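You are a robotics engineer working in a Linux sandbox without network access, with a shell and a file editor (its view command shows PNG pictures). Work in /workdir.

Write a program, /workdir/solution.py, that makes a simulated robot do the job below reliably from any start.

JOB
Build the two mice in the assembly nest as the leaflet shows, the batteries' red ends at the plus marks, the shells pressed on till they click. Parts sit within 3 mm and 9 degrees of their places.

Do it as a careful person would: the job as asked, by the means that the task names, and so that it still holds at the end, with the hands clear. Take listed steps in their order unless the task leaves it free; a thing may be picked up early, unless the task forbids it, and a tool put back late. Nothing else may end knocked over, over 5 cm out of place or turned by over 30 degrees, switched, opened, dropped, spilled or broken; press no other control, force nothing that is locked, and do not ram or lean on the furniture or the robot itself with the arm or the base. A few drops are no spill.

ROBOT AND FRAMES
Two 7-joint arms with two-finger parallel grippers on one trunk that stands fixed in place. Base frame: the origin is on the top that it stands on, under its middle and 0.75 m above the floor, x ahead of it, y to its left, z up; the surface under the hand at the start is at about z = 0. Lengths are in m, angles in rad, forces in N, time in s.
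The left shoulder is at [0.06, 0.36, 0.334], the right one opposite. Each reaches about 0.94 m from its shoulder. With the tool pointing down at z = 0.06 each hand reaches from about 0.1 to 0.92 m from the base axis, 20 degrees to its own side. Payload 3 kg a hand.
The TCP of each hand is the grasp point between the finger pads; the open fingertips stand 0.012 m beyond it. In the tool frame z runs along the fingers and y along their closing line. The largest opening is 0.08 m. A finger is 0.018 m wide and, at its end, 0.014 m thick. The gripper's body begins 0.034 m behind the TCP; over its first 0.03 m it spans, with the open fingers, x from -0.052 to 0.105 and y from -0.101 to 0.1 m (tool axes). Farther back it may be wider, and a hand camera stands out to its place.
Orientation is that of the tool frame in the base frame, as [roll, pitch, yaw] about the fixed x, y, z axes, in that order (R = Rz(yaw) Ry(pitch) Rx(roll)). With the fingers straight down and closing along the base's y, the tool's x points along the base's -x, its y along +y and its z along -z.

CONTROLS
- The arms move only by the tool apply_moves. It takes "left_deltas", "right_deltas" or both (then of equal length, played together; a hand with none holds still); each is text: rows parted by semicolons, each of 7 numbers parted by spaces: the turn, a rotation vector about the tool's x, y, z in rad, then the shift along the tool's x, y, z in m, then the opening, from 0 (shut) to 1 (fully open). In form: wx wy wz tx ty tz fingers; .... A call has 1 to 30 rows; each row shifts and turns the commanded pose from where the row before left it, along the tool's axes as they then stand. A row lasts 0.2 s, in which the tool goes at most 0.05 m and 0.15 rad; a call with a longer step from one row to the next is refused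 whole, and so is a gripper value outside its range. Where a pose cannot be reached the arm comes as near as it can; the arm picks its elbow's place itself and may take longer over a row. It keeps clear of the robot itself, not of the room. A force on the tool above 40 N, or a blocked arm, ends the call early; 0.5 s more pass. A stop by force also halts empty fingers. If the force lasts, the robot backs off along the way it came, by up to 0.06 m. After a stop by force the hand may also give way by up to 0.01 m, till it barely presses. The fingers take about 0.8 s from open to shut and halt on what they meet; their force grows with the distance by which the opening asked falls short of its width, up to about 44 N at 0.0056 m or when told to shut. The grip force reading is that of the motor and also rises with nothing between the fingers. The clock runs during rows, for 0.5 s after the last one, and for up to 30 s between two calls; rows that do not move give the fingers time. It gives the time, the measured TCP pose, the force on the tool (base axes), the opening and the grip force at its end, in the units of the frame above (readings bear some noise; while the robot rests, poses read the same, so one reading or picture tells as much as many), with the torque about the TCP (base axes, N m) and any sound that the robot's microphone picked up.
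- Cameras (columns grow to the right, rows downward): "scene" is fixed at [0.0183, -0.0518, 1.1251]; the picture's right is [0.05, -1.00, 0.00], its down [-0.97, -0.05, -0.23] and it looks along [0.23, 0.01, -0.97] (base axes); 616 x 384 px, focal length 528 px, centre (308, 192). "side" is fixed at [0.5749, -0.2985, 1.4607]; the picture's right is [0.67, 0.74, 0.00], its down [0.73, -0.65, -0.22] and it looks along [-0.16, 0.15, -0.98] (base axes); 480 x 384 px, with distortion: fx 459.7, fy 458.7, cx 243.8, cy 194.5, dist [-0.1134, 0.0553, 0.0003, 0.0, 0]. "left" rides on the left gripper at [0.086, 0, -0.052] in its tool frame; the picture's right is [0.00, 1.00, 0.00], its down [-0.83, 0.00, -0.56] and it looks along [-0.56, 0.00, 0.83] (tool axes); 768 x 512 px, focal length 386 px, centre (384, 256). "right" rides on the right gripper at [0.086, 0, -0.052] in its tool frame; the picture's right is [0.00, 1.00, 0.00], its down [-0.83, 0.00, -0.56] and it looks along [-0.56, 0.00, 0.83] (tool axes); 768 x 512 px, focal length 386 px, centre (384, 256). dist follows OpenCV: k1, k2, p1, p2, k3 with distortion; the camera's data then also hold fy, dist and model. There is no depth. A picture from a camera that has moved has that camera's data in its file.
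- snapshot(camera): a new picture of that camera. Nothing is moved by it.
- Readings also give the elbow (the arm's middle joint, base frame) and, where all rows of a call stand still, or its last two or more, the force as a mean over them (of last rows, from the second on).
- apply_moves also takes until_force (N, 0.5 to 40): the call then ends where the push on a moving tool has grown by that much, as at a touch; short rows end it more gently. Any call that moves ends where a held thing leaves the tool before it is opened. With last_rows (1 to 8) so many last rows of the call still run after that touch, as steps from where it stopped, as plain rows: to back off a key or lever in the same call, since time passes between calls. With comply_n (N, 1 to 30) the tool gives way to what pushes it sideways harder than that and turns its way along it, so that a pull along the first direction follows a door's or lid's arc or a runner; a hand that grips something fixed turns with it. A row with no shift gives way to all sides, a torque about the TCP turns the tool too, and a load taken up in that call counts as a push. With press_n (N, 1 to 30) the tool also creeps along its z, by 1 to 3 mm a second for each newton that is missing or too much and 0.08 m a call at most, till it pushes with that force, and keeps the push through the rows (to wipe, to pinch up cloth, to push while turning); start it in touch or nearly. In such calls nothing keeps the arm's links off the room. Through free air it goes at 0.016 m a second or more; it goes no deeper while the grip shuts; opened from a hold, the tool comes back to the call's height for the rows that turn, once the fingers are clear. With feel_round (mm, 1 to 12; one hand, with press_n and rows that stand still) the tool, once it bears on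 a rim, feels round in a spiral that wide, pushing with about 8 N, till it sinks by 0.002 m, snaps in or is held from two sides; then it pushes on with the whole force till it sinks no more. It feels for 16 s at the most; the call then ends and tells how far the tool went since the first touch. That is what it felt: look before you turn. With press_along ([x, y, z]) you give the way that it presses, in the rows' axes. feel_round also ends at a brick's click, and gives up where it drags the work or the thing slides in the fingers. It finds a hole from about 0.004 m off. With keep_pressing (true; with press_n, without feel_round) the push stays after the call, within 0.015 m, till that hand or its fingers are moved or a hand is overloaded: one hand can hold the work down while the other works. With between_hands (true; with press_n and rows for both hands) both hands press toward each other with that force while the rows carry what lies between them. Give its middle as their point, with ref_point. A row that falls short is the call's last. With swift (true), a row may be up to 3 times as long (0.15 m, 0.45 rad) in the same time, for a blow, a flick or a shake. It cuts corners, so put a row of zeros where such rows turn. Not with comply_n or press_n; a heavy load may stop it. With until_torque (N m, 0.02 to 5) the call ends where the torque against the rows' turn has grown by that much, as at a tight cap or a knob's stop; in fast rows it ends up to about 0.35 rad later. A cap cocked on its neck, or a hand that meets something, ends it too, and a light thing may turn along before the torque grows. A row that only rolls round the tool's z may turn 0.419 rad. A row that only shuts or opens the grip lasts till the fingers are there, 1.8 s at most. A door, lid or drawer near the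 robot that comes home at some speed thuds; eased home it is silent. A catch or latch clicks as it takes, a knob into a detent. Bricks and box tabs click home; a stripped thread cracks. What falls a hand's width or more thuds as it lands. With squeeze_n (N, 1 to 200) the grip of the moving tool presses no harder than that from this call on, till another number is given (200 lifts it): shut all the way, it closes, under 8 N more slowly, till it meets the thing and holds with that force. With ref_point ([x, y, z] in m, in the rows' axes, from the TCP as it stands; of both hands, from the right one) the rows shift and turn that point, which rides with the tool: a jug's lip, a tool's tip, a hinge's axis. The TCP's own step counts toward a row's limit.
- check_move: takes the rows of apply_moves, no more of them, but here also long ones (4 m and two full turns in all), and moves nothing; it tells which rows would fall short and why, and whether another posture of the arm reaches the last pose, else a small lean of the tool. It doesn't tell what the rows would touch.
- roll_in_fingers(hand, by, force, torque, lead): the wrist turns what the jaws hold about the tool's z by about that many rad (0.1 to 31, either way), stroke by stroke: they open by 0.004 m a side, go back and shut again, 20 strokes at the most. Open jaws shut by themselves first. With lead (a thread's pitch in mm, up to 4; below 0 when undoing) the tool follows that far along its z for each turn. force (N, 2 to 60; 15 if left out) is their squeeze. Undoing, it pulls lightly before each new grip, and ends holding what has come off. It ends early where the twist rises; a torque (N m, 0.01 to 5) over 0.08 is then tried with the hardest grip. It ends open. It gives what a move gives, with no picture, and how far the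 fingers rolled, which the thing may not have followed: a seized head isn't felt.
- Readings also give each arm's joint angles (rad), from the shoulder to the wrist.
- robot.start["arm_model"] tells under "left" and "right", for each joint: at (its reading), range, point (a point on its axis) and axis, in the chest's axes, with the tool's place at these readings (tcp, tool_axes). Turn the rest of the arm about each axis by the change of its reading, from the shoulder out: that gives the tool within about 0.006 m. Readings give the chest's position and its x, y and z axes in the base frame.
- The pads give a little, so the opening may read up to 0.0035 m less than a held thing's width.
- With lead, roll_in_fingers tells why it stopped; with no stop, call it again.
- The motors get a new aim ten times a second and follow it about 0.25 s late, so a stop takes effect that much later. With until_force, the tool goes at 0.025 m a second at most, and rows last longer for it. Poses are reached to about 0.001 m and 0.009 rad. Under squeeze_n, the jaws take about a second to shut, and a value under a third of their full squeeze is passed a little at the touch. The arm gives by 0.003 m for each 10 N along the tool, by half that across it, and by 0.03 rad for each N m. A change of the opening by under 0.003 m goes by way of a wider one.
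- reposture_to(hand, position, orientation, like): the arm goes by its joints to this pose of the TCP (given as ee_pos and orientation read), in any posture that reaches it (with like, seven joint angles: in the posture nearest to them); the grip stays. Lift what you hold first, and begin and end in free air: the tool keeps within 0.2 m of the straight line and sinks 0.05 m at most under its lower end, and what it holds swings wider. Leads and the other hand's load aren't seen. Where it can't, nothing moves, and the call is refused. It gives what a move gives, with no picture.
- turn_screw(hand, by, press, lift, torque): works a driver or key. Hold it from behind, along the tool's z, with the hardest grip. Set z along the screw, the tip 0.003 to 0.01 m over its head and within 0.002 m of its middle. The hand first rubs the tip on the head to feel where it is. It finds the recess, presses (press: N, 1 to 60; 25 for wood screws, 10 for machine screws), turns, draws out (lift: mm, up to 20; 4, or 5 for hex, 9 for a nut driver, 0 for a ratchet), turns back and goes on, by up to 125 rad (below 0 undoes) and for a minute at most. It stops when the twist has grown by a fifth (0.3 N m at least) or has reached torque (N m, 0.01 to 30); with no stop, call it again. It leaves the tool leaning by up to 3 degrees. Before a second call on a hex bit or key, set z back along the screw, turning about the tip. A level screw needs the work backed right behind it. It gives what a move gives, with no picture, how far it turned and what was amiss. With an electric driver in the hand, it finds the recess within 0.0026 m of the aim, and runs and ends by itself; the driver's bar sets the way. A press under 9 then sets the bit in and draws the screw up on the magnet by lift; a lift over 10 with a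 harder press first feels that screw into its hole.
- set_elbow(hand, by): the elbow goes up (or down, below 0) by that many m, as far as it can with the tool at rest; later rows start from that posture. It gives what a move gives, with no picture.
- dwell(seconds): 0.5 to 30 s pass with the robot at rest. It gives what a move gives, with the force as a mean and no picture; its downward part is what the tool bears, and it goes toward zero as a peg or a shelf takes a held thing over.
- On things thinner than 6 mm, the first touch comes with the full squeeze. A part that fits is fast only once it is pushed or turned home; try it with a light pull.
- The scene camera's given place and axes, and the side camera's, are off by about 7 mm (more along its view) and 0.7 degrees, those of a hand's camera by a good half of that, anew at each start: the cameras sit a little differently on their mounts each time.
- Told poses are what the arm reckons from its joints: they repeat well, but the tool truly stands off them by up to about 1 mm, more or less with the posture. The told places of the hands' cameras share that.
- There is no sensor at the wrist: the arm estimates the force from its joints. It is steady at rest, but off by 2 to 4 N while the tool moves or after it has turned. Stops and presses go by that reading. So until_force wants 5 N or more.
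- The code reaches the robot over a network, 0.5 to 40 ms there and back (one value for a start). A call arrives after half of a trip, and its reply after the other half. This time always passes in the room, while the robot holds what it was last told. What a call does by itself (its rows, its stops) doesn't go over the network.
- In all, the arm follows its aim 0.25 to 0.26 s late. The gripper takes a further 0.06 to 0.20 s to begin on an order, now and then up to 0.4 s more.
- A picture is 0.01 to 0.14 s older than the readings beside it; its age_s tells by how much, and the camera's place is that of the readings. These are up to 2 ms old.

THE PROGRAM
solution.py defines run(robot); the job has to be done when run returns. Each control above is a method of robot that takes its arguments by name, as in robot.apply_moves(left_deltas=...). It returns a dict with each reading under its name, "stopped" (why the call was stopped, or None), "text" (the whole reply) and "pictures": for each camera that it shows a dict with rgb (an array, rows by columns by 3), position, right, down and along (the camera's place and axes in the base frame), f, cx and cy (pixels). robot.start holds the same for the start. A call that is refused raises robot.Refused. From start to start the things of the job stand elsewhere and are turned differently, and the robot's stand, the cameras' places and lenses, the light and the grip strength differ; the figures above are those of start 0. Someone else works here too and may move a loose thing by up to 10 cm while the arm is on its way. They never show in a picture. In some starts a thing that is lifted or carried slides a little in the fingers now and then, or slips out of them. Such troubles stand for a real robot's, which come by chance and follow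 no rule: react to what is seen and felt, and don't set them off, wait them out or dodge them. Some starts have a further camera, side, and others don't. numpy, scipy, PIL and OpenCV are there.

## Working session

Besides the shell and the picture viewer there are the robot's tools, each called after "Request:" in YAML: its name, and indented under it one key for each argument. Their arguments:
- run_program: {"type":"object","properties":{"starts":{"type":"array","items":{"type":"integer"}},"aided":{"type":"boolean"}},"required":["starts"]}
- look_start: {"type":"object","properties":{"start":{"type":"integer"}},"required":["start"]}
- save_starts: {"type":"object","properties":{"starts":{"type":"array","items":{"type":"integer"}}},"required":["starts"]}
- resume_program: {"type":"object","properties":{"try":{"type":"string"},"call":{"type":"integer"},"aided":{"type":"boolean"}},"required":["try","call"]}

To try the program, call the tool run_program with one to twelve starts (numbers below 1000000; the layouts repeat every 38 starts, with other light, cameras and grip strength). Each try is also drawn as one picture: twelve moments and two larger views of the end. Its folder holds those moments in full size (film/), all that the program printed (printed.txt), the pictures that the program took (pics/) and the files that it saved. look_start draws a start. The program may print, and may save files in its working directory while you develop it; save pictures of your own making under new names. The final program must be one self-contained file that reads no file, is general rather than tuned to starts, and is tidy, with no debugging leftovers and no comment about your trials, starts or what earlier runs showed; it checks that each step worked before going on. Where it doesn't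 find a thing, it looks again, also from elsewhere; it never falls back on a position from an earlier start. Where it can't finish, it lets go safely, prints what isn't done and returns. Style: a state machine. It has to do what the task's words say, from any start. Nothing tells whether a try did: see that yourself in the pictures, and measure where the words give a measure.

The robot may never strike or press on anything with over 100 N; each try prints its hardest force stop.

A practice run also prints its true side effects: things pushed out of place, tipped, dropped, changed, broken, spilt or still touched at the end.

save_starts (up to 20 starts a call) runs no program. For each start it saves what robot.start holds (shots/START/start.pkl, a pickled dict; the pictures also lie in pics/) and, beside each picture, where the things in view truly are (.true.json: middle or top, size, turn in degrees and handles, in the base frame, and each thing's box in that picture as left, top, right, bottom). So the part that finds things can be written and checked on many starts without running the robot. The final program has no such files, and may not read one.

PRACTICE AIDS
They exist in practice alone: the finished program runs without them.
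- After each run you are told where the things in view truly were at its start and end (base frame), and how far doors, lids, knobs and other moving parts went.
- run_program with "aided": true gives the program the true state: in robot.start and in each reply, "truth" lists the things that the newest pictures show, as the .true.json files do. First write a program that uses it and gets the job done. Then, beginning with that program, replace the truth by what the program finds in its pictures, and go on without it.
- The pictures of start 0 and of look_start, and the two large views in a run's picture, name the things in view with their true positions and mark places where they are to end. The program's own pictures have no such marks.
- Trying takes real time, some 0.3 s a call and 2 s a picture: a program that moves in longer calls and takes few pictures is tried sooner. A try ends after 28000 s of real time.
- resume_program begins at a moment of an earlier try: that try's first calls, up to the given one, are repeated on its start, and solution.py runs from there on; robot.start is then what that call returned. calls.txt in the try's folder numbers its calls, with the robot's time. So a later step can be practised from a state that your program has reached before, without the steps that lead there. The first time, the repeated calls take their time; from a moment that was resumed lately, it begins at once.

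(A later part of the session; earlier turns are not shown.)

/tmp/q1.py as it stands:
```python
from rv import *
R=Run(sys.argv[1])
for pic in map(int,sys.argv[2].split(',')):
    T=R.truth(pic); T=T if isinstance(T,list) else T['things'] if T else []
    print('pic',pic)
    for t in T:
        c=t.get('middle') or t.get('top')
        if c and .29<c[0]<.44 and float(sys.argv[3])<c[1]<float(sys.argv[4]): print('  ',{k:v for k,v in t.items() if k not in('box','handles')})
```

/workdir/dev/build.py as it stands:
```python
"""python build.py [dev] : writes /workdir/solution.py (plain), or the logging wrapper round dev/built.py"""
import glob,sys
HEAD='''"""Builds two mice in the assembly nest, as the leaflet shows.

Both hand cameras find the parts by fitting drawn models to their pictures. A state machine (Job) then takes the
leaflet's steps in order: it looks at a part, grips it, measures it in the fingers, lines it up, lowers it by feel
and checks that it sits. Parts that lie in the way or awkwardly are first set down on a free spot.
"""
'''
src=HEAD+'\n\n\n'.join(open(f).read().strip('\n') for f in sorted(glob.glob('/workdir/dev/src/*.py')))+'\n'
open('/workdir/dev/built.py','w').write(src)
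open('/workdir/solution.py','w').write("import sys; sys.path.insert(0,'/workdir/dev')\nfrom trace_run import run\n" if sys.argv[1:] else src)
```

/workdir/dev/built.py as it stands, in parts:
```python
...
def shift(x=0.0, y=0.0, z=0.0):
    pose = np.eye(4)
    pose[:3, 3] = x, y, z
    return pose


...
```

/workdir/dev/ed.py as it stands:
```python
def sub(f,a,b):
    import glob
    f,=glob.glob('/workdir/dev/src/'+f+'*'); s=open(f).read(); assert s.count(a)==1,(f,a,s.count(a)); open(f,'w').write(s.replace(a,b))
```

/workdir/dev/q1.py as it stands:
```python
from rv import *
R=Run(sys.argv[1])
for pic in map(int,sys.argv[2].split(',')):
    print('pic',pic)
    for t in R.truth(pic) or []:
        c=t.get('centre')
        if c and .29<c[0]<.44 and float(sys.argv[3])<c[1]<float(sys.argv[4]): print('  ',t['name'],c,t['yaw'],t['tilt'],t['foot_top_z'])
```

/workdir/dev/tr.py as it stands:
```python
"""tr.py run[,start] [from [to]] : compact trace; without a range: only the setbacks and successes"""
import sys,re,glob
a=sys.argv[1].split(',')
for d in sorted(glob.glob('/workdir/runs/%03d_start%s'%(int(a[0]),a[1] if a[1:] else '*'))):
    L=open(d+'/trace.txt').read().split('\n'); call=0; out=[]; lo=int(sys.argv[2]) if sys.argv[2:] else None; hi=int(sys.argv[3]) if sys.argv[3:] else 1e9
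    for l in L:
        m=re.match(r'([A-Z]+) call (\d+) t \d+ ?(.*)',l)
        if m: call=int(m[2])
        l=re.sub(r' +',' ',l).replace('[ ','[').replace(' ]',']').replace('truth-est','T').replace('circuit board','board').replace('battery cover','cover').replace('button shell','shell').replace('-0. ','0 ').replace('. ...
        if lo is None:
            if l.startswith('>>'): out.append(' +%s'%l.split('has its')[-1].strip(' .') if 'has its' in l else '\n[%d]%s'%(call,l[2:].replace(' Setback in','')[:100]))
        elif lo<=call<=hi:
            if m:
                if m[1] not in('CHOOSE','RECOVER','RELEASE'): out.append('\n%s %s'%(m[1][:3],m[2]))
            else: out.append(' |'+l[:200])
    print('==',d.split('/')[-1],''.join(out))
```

View /workdir/v/rv.png

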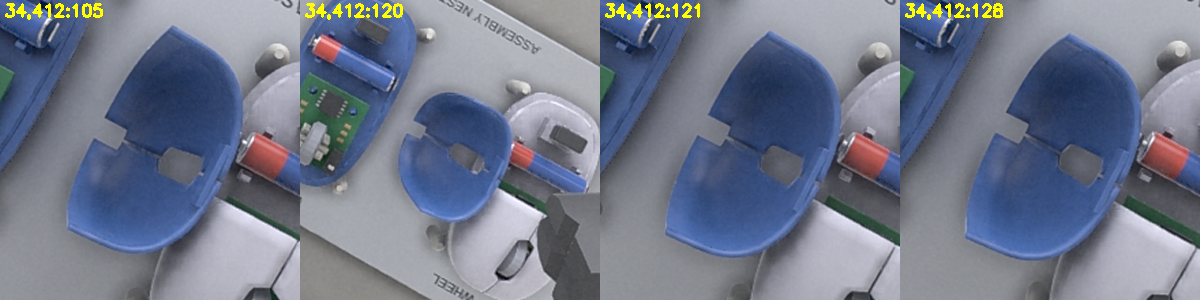

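```bash
cd /workdir/dev; export OMP_NUM_THREADS=1; python q1.py 34,412 103,104,105,121,128,141 -.09 -.01 | grep -E "pic|blue button"; python tr.py 34,412 500 700 | sed -E 's/refit (white|blue) base [^|]*\|//g' | cut -c1-200 | head -30
```

```text
pic 103
pic 104
   blue button shell [0.365, -0.05, 0.032] 3.0 103 [0.003, 0.061]
pic 105
   blue button shell [0.365, -0.05, 0.032] 3.0 103 [0.003, 0.061]
pic 121
   blue button shell [0.365, -0.05, 0.032] 3.0 103 [0.003, 0.061]
pic 128
   blue button shell [0.365, -0.05, 0.032] 3.0 103 [0.003, 0.061]
pic 141
   blue button shell [0.365, -0.05, 0.032] 3.0 103 [0.003, 0.061]
== 034_start412 
INS 505 | grip [0.3 -0.9 -0.1] [-4 -0.1 -5] moved 3.6 score 0.60 w 55.6 pic 99 T [-0.5 -1.2 -0.5] tilt 1/1 | put None cost 2.3 [181.3 -99.3 19.2] [1.3 0.7 0 1.7 -0.1 1.6 -0.2]
ALI 506 | REFUSED reposture_to left [181 -99 91] it found no way there; nothing moved | grip [-0.1 0 0] [0 -0.1 -0.2] moved 0.2 score 0.57 w 55.4 pic 100 T [-0.8 -0.1 -0.6] tilt 1/0
LOW 512 | lowered [-0.1 0.5 -0.8 0.2 0.3 -0.1] F [-0.2 0.5 1] []
EXA 517 | found blue shell 1.49 pic 101
PLA 520 | pick left grip 30 cost 0.0 total 1.1 gap 12 [179.9 -80.7 15.2] ['blue'] [1.3 0.3 0 2.5 0 0.4 -0.3] T [0.1 -0.3 -0.2] tilt 0/0
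GRA 520 | refit blue shell [-0.2 -0.2 -0.2 0 0 -0.1] 0.56 pic 102 T [-0.1 -0.1 -0] tilt 0/0
INS 529 | grip [0.2 0 0.2] [0 -0.6 0] moved 0.5 score 0.46 w 55.6 pic 103 T [-0.5 -0.6 0.5] tilt 0/0 | put blue cost 0.7 [378.9 -114.6 40.2] [1 0.5 0 2.1 0 0.5 -2.1]
ALI 530 | LET FALL shell [331.5 -118.2 86.5] 0.0 |>> Setback in ALIGN: TEST drop of the blue shell
SEA 533 | found blue shell 0.82 pic 104
EXA 537 |   found blue shell 0.82 pic 105 |>> Setback in EXAMINE: what seemed to be a blue shell doesn't look like one from close by
SEA 543 | found blue shell 0.87 pic 106
EXA 545 |   found blue shell 0.86 pic 107 |>> Setback in EXAMINE: what seemed to be a blue shell doesn't look like one from close by
SEA 547 | found blue shell 0.67 pic 108
EXA 549 |   found blue shell 0.63 pic 109 |>> Setback in EXAMINE: what seemed to be a blue shell doesn't look like one from close by
SEA 551 | found pic 110
SEA 553 | found holder 1.32; blue shell 0.73 pic 111
EXA 555 |  found blue shell 0.71 pic 112 |>> Setback in EXAMINE: what seemed to be a blue shell doesn't look like one from close by
SEA 557 | found holder 1.35; blue shell 0.71 pic 113
EXA 559 |  found blue shell 0.74 pic 114 |>> Setback in EXAMINE: what seemed to be a blue shell doesn't look like one from close by
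SEA 561 | found holder 1.37 pic 115
SEA 563 | found holder 1.50; blue shell 0.73 pic 116
EXA 565 |  found pic 117 |>> Setback in EXAMINE: the blue shell isn't where it was
SEA 567 | found pic 118
SEA 569 | found holder 1.50 pic 119
SEA 571 | found holder 1.49; blue shell 0.91 pic 120
EXA 573 |   found blue shell 0.83 pic 121 |>> Setback in EXAMINE: what seemed to be a blue shell doesn't look like one from close by
SEA 575 | found pic 122
SEA 577 | found holder 1.38 pic 123
SEA 579 | found holder 1.30 pic 124
```

```bash
cd /workdir/dev; export OMP_NUM_THREADS=1; cat > e1.py <<'E'
from ed import sub
sub('g_','''falls=(("y", end * 164), ("y", -end * 90)), seat=shift(z=0.0068), hover=0.035, clicks=True)''','''falls=(("y", end * 164), ("y", end * 110), ("y", -end * 90)),
                                seat=shift(z=0.0068), hover=0.035, clicks=True)''')
sub('j_','host.score - 0.1 * bool(x or y)','host.score - 0.06 * bool(x or y)')
E
python e1.py; python build.py dev; (python t_up.py 34,412:105:blue_button 34,399:88:white_button & python t_up.py 34,399:100:white_button 34,407:103:white_button; wait) 2>&1 | cut -c1-250; cat t_sn.py
```

```text
34,399:100:white_button 54s tilt 160 | y164: 1.24 err1 lean160; y0: 0.86 err20 lean3; y110: 0.85 err10 lean125; y-90: 0.78 err21 lean94;
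34,412:105:blue_button 60s tilt 103 | y110: 1.48 err1 lean104; y164: 1.02 err17 lean159; y-90: 0.82 err11 lean87; y0: 0.73 err8 lean18;
34,399:88:white_button 77s tilt 160 | 
34,407:103:white_button 85s tilt 17 | y0: 1.08 err1 lean16; y-90: 0.51 err28 lean93; y110: 0.46 err6 lean116; y164: 0.45 err18 lean162;
from bat import *
def setup(a):
    r,pic,word=a.split(':'); R=Run(r); pic=int(pic); rig,b=bench_at(R,int(r.split(',')[1]),pic); k=KD.get(word) or next(k for n,k in KD.items() if word.replace('_',' ') in n)
    b.upset.add(k); v=R.view(pic); mid=v.on_level(v.middle[None],0)[0]; part=max(b._candidates(k,[v],np.array([mid[:2]-.08,mid[:2]+.08]),[]),key=lambda t:t.score); b.things.append(part); print(part.centre*1e3,part.score,lean(part.pose)/DEG)
    for x in rig.arms: x.joints=x.rest
    return rig,b,part
if __name__=='__main__':
  for a in sys.argv[1:]:
    rig,b,part=setup(a); P=Planner(rig.space,b); o=b.around(part.centre,.3,part); close=P._in_the_way(o,part.centre); t=time.time()
    for name,G in (('own',part.kind.grips),('make',makeshift_grips(part))):
        G=[g for g in G if lean(part.pose@g.tool)>LEVEL]; free=[g for g in G if np.isfinite(finger_cost(gripping(part,g),g.span,.006,close))]; f3=[g for g in G if np.isfinite(finger_cost(gripping(part,g),g.span,.003,close))]
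        print(a,name,len(G),'finger-free',len(free),len(f3),'posed',len(P.picks(part,o,(0,99),free)) if free else 0,'%.0fs'%(time.time()-t))
        for g in f3[:4]:
            p=gripping(part,g); print('    ',g.tool[:3,3]*1e3,'tilt %.0f'%(180-lean(p)/DEG),'hand room %.1f'%(1e3*clearance(apply(p,HAND_BALLS[:,:3]),HAND_BALLS[:,3],o)))
    p=P.fetch(part,["white"]) or P.snatch(part); print('snatch',p and (p.cost,p.push is not None and p.push[:3,3]*1e3))
```

```bash
cd /workdir/dev; cat src/i_plan.py
```

```text
# ---------------------------------------------------------------- choosing arms, grips and places

CARRY = HEADROOM + 0.012    # the height at which a load's lowest point travels
DETOUR = 6                  # the cost of setting a part down and gripping it anew
FUSSY = 8                   # how much more a grip's cost counts when the part is to be seated from it
LEVEL = 100 * DEG           # the fingers always point further down than this
WRITHING = np.array([0.1, 0.1, 0.5, 0.1, 1, 0.3, 0.05])     # the cost of turning each joint by 1 rad with a load
SHOVE = 0.065               # how far a part is pushed out of a tight place


@dataclass(eq=False)
class Reach:
    """How an arm brings its tool down to a pose, to pick a part up, put it down, press it or push it."""
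    arm: Arm
    pose: np.ndarray
    rise: float                 # how far above the pose the arm arrives and leaves
    cost: float
    gap: float                  # how much wider than what they hold the fingers open
    joints: np.ndarray = None   # the posture up there
    grip: Grip = None
    host: Thing = None          # what the part is put on, if not on the bench
    place: np.ndarray = None    # the part's pose on the host, or on the bench
    colour: str = None          # the mouse that it is seated in
    drop: float = 0.0           # how far above that place the fingers must let go
    push: np.ndarray = None     # the level motion that follows, if the part is pushed or drawn out
    later: float = 0.0          # the cost of the further detours that the part will need from that place

    @property
    def raised(self):
        return shift(z=self.rise) @ self.pose

    @property
    def stations(self):
        return [self.raised, self.pose] + ([] if self.push is None else [self.push @ self.pose])

    @property
    def target(self):
        return self.host.pose @ self.place if self.host else self.place


def gripping(part, grip):
    """The tool's pose for a grip on a part, raised a little if the fingertips would touch the bench."""
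    pose = part.pose @ grip.tool
    return shift(z=np.clip(0.8 * MM - fingers_at(pose, grip.span)[:, 2].min(), 0, 2 * MM)) @ pose


def finger_cost(pose, width, gap, things):
    """How tight it is for the fingers at a pose, shut on a part and opened by a gap; infinite if they touch something."""
    points = np.vstack([fingers_at(pose, width), fingers_at(pose, width + gap)])
    room, side_room = clearance(np.stack([points, points + 3 * MM * UP]), 0, things + [TABLE], 4 * MM)
    return 2 - side_room / (2 * MM) if room > 0.3 * MM else np.inf


def rise_for(tool, part):
    return max(CARRY - min(part.points[:, 2].min(), tool[2, 3] - TIP), 0.035)


class Planner:
    def __init__(self, space, bench):
        self.space, self.bench = space, bench
        self.spoilt = Counter()     # what has gone wrong with this step so far, as extra cost
        self.missed = []            # the reaches of this step that an arm didn't get to

    def _posed(self, reaches, things, start=None):
        """Those reaches that an arm can make, each with its best posture, cheapest first; a load is brought from the posture start."""
        found = []
        for arm in self.space.arms:
            own, other = [reach for reach in reaches if reach.arm is arm], self.space.other(arm)
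            if not own:
                continue
            joints, strain = arm.postures(np.array([reach.stations for reach in own]))
            smooth = np.abs(np.diff(joints, axis=1)).max((1, 3)) < 0.6
            writhing = 0 if start is None else np.abs(joints[:, 0] - start) @ WRITHING
            missed = sum(np.abs(joints[:, 0] - reach.joints).max(-1) < 0.4 for reach in self.missed if reach.arm is arm)
            cost = np.where(smooth, strain.max(1) + writhing + 2 * missed, np.inf)
            which, kind = np.nonzero(np.isfinite(cost))
            room = self.space.body_room(arm, joints[which, :, kind], things + [TABLE], other.rest).min(-1)
            cost[which, kind] += np.where(room > 0.003, 40 * (MARGIN - room) + 500 * np.maximum(0.0055 - room, 0), np.inf)
            apart = np.linalg.norm(arm.wrist(joints[which, 0, kind]) - other.shoulder, axis=-1)
            cost[which, kind] += 400 * np.maximum(SHY_OF_SHOULDER - apart, 0)
            found += [replace(reach, joints=joints[k, 0, cost[k].argmin()], cost=reach.cost + cost[k].min())
                      for k, reach in enumerate(own) if np.isfinite(cost[k].min())]
        return sorted(found, key=lambda reach: reach.cost)

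    def _in_the_way(self, things, point):
        return nearby(things + self.space.stands + self.space.berths + self.space.tall, point, 0.06)

    # ------------------------------------------------------------ picking up

    def _way_out(self, part):
        """The least shift that draws a fallen part from under the rim of a mouse, or None if it can be lifted as it lies."""
        roofs = [mouse for mouse in self.bench.mice.values() if mouse.pose[2, 3] > part.centre[2] and lies_over(part, mouse)]
        for distance, angle in itertools.product(range(2, 24, 2) if roofs else (), range(0, 360, 30)):
            way = turn("z", angle)[:3, 0] * MM
            drawn = replace(part, pose=shift(*way * distance) @ part.pose)
            if not lies_over(drawn, roofs[0]) and clearance(drawn.points + 2 * MM * UP, 0, [self.bench.nest]) > 0:
                return shift(*way * (distance + 3))
        return None

    def picks(self, part, others, costs, grips=None):
        """Ways to pick a part up, by its own grips or the given ones, with a cost between two bounds."""
        reaches, close, push = [], self._in_the_way(others, part.centre), self._way_out(part)
        for grip in grips or part.kind.grips:
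            if costs[0] <= grip.cost < costs[1] and lean(part.pose @ grip.tool) > LEVEL and len(reaches) < 600:
                pose = gripping(part, grip)
                cost, gap = min((finger_cost(pose, grip.span, gap, close) + extra, gap) for gap, extra in ((0.012, 0), (0.006, 0.6)))
                reaches += [Reach(arm, pose, rise_for(pose, part), cost + grip.cost + self.spoilt[arm, grip], gap, grip=grip, push=push)
                            for arm in self.space.arms if np.isfinite(cost)]
        return self._posed(reaches, others + [part])

    def fetch(self, part, colours, without=None):
        """The best way to pick a part up for seating in one of these mice, or for setting it aside; or None."""
        others = [thing for thing in self.bench.around(part.centre, 0.3, part) if thing is not without]
        options = []
        for costs in itertools.pairwise((0, 0.5, 1.5, 2.5, np.inf)):
            for pick in self.picks(part, others, costs)[:12]:
                if not options or pick.cost + FUSSY * pick.grip.cost < min(total for total, _, _ in options):
                    seating = self.seating(pick, part, pick.grip.held, colours)
                    options += [(pick.cost + seating.cost + FUSSY * pick.grip.cost, pick, seating)] if seating else []
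                options.append((pick.cost + self.detour(part), pick, None))
            options.sort(key=lambda option: option[0])
            while options and options[0][0] < costs[1] + self.detour(part) + 1:
                total, pick, put = options.pop(0)
                put = put or self.standing(pick, part, pick.grip.held)
                if put and put.later:
                    bisect.insort(options, (total + put.later, pick, replace(put, later=0)), key=lambda option: option[0])
                elif put and self._passable(pick, part, put):
                    return replace(pick, cost=total)
        return None

    def snatch(self, part):
        """A way to get hold of a fallen part that none of its own grips suits, so as to set it down better; or None."""
        if part.kind not in self.bench.upset:
            return None
        options = []
        for pick in self.picks(part, self.bench.around(part.centre, 0.3, part), (0, np.inf), makeshift_grips(part))[:60:4]:
            put = self.standing(pick, part, pick.grip.held)
            options += [(pick.cost + put.later, pick, put)] if put else []
            if put and not put.later and self._passable(pick, part, put):
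                return pick
        return next((pick for _, pick, put in sorted(options, key=lambda option: option[0]) if self._passable(pick, part, put)), None)

    def _passable(self, pick, part, put):
        """Whether there are ways for the arm to get to a part and to carry it on."""
        arm, beside = copy.copy(pick.arm), self.space.other(pick.arm).rest
        arm.joints, arm.load, arm.grip, arm.width = pick.joints, part, pick.grip.held, pick.grip.width
        if self.space.route(arm, put.joints, beside) is None:
            return False
        arm.load = None
        return self.space.route(arm, arm.rest, beside) is not None

    def detour(self, part):
        return DETOUR * (3 if part.kind is WHEEL else 1) + self.spoilt[part.kind]

    # ------------------------------------------------------------ putting down

    def _placings(self, pick, part, held, goals):
        """Ways to put down a part that is held at this pose in the fingers; each goal is a host, a pose on it and a mouse's colour."""
        arm, width, kind, reaches = pick.arm, pick.grip.width, part.kind, []
        held = upright(kind, held, -UP)
        for host, place, colour in goals:
            goal = replace(part, pose=place if host is None else host.pose @ place)
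            pose = goal.pose @ inverse(held)
            if lean(pose) < LEVEL:
                continue
            fall = 0 if host else max(MM - fingers_at(pose, width)[:, 2].min(), 0)
            drop, gap = (kind.drop, 0.004) if colour and kind.drop else (fall, 0.008)
            pose = shift(z=drop) @ pose
            cost = finger_cost(pose, width, gap, self.bench.around(goal.centre, 0.06, part))
            if np.isfinite(cost) and fall < 0.008:
                reaches.append(Reach(arm, pose, rise_for(pose, goal), cost, gap, host=host, place=place, colour=colour, drop=drop))
        return self._posed(reaches, self.bench.around(self.bench.nest.centre, 1, part), pick.joints)

    def seating(self, pick, part, held, colours):
        """The best way to seat a held part in one of these mice, or None."""
        goals = [(self.bench.mice.get(colour, self.bench.nest), part.kind.seat @ twin, colour)
                 for colour in colours for twin in part.kind.twins]
        return next(iter(self._placings(pick, part, held, goals)), None)

    def _free_spots(self, arm, part):
        """Spots on the bench with room for a part, within easy reach of this arm and of one that reaches the nest."""
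        nest = self.bench.nest.centre
        spots = np.array([(x, nest[1] + y, 0.004) for x in np.arange(0.14, 0.6, 0.02) for y in np.arange(-0.48, 0.49, 0.02)])
        things = self.bench.around(nest, 1, part) + self.space.stands + self.space.berths + self.space.tall
        room = clearance(spots[:, None], part.mesh.radius, things, 0.05)

        def stretch(arm, points):
            return np.maximum(np.abs(np.linalg.norm((points - arm.shoulder)[..., :2], axis=-1) - 0.51) - 0.17, 0)

        cost = 60 * (0.05 - room) + np.linalg.norm(spots - nest, axis=1) + 20 * stretch(arm, spots)
        cost += 20 * np.min([stretch(other, spots) + stretch(other, nest) for other in self.space.arms], axis=0)
        cost[room < 0.005] = np.inf
        for _ in range(6):
            best = spots[cost.argmin()]
            if np.isfinite(cost.min()):
                yield best[:2]
            cost[np.linalg.norm(spots - best, axis=1) < 0.07] = np.inf

    def standing(self, pick, part, held):
        """The best way to set a held part down where it can be picked up well, or None."""
        kind, fallback = part.kind, None
        if kind is WHEEL:
            wheels = [wheel for wheel in self.bench.of(WHEEL) if wheel is not part]
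            goals = [(holder, CRADLE @ twin, None) for holder in self.bench.of(HOLDER) for twin in EITHER_WAY
                     if not any(overlap(holder, wheel) for wheel in wheels)]
            for reach in self._placings(pick, part, held, goals):
                return reach
        spots = list(self._free_spots(pick.arm, part))
        x, y, z = (DOWN @ held)[2, :3]
        hanging = "xy", (np.arctan2(y, z) / DEG, -np.arctan2(x, np.hypot(y, z)) / DEG)
        for slant, rest in (*zip(kind.rests, kind.rests), *kind.topples, *zip(kind.falls, kind.falls), (hanging, kind.rest_at(DOWN @ held))):
            lying, later = resting(part.mesh, slant), DETOUR * (2 + kind.falls.index(rest) if rest in kind.falls else 0)
            later += 4 * DETOUR * (slant is hanging)
            for spot in spots:
                goals = [(None, shift(*spot) @ turn("z", yaw) @ lying @ twin, None)
                         for yaw in range(0, 360, 45) for twin in kind.twins[:1 if slant is FLAT else 2]]
                for reach in self._placings(pick, part, held, goals)[:3]:
                    after = replace(part, pose=reach.place @ inverse(lying) @ resting(part.mesh, rest))
                    anew = self.picks(after, self.bench.around(after.centre, 0.2, part), (0, SURE))
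                    if any(self._serves_nest(other.arm) for other in anew):
                        return replace(reach, later=later)
                    fallback = fallback or replace(reach, later=later + DETOUR)
            if fallback:
                return fallback
        return None

    def _serves_nest(self, arm):
        poses = [self.bench.nest.pose @ shift(x, y, 0.04) @ DOWN for x in (-0.035, 0.027) for y in COLOURS.values()]
        return np.isfinite(arm.postures(np.array(poses))[1].min(1)).all()

    def destination(self, pick, colours):
        """Where the part goes next that was picked up in this way."""
        part, held = pick.arm.load, pick.arm.grip
        seating = self.seating(pick, part, held, colours)
        if seating and seating.cost + FUSSY * pick.grip.cost < self.detour(part):
            return seating
        return self.standing(pick, part, held) or seating

    def pressing(self, shell, colour):
        """The best way to set two fingertips on the dome of a shell that lies on its seat, or None."""
        mouse, x = self.bench.mice[colour], 0.022 * np.sign(shell.mesh.centre[0])
        poses = [mouse.pose @ shell.kind.seat @ shift(x, 0, shell.mesh.high[2] + TIP) @ twin @ DOWN for twin in EITHER_WAY]
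        reaches = [Reach(arm, pose, rise_for(pose, shell), 0, 0.012, host=mouse, place=shell.kind.seat, colour=colour)
                   for arm in self.space.arms for pose in poses]
        return next(iter(self._posed(reaches, self.bench.around(shell.centre, 1))), None)

    # ------------------------------------------------------------ parts that can't be gripped as they lie

    def burden(self, part):
        """A part that lies on this one, or None."""
        return next((other for other in self.bench.parts if other.kind is not WHEEL and other.centre[2] > part.centre[2] + MM
                     and other.mesh.radius < part.mesh.radius and lies_over(other, part)), None)

    def neighbours(self, part):
        """The parts round this one that could be moved away, nearest first."""
        others = [other for other in nearby(self.bench.parts, part.centre, 0.1) if other is not part and other.kind is not WHEEL]
        return [other for other in sorted(others, key=lambda other: np.linalg.norm(other.centre - part.centre)) if self.fetch(other, ())]

    def _pushes(self, part, others, angle):
        """Ways to push a part toward a heading with the sides of the fingertips, best of all spread apart behind its middle."""
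        frame = shift(*part.centre[:2], max(part.points[:, 2].min(), 0)) @ turn("z", angle)
        outline, way = apply(inverse(frame), part.points), frame[:3, 0]
        close, breadth, push = self._in_the_way(others, part.centre), np.ptp(outline[:, 1]), shift(*way * SHOVE)
        poses = np.concatenate([shift(outline[:, 0].min() - 0.012, side * breadth) @ fingertip_poses() for side in both_ways(0.2, 0.36)])
        spread = (np.abs(poses[:, 1, 1]) > 0.9) & (np.abs(poses[:, 2, 1]) < 0.1) & (np.abs(poses[:, 1, 3]) < 0.1 * breadth)
        costs = 1 - spread + 4 * np.abs(poses[:, 1, 3]) / breadth + (1 + poses[:, 2, 2])
        poses = frame @ poses
        balls, room = apply(poses, HAND_BALLS[:, :3]), np.full(len(poses), 0.01)
        for share, thing in itertools.product((0, 1, 0.5), close + self.space.fixed):
            free = room > 0
            room[free] = np.minimum(room[free], clearance(balls[free] + share * push[:3, 3], HAND_BALLS[:, 3], [thing], 0.01))
        steps, reaches = np.arange(0.03, -0.04, -0.002)[:, None, None] * way, []
        order = [k for k in np.argsort(costs - 400 * room) if room[k] > 0]
        for k in [k for k in order if spread[k]][:30] + [k for k in order if not spread[k]][:50]:
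            gap = 0.45 * breadth * spread[k]
            points = fingers_at(poses[k], gap)[::3]
            touching = clearance(np.vstack([points, points + 0.006 * UP]) + steps, 0, [part], 0.004) < 0.002
            pose = shift(*steps[min(np.flatnonzero(touching).max(initial=0) + 1, len(steps) - 1), 0]) @ poses[k]
            cost = max(finger_cost(shift(*way * SHOVE * share) @ pose, gap, 0, close) for share in (0, 0.33, 0.67, 1))
            if np.isfinite(cost) and clearance(apply(pose, HAND_BALLS[:, :3]), HAND_BALLS[:, 3], [part]) > 0.008:
                reaches += [Reach(arm, pose, rise_for(pose, part), cost + costs[k] + self.spoilt[arm, angle], gap, push=push)
                            for arm in self.space.arms]
        return self._posed(reaches, others)

    def shove(self, part, colours):
        """The best way to push a part out of a tight place, and whether it should then be fit to grip."""
        others = self.bench.around(part.centre, 0.3, part)
        walls, points = self.space.fixed + self.space.tall, part.points + 2 * MM * UP
        start = clearance(points, 0, others + walls, 0.003)
        headings = []
        for angle in range(0, 360, 20):
            way = turn("z", angle)[:3, 0] * SHOVE
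            if clearance(points + np.array([0.33, 0.67, 1.2])[:, None, None] * way, 0, others + walls).min() >= start:
                headings.append((clearance((part.centre + way)[None], 0, walls + self.space.berths, 0.2)
                                 + clearance((part.centre + way)[None], 0, others, 0.06), angle))
        fallback = None
        for _, angle in sorted(headings, reverse=True):
            for reach in self._pushes(part, others, angle)[:1]:
                if self.fetch(replace(part, pose=reach.push @ part.pose), colours, part):
                    return reach, True
                fallback = fallback or reach
        return fallback, False

    def remedy(self, part, colours):
        """For a part that can't be gripped: a neighbour to set aside, a way to push it, or None."""
        others = self.neighbours(part)
        for other in others:
            if self.fetch(part, colours, other):
                return other
        shove, promising = self.shove(part, colours)
        return shove if promising or not others else others[0]
```

```bash
cd /workdir/dev; export OMP_NUM_THREADS=1; (timeout 280 python t_sn.py 34,412:105:blue_button > /tmp/s1 2>&1 & timeout 280 python t_sn.py 34,399:100:white_button > /tmp/s2 2>&1; wait); grep -v '^     ' /tmp/s1 /tmp/s2 | cut -c1-200
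```

```text
/tmp/s1:[364.7  -49.99  30.57] 1.4770810445394587 103.5455840869024
/tmp/s1:34,412:105:blue_button own 53 finger-free 23 23 posed 12 3s
/tmp/s1:34,412:105:blue_button make 1316 finger-free 746 758 posed 502 16s
/tmp/s1:snatch (np.float64(6.3745681606315285), False)
/tmp/s2:[496.79 178.14  10.27] 1.2432281646611039 160.22615704488098
/tmp/s2:34,399:100:white_button own 12 finger-free 0 0 posed 0 2s
/tmp/s2:34,399:100:white_button make 1528 finger-free 76 102 posed 36 7s
/tmp/s2:snatch (np.float64(4.1753685500771995), False)
```

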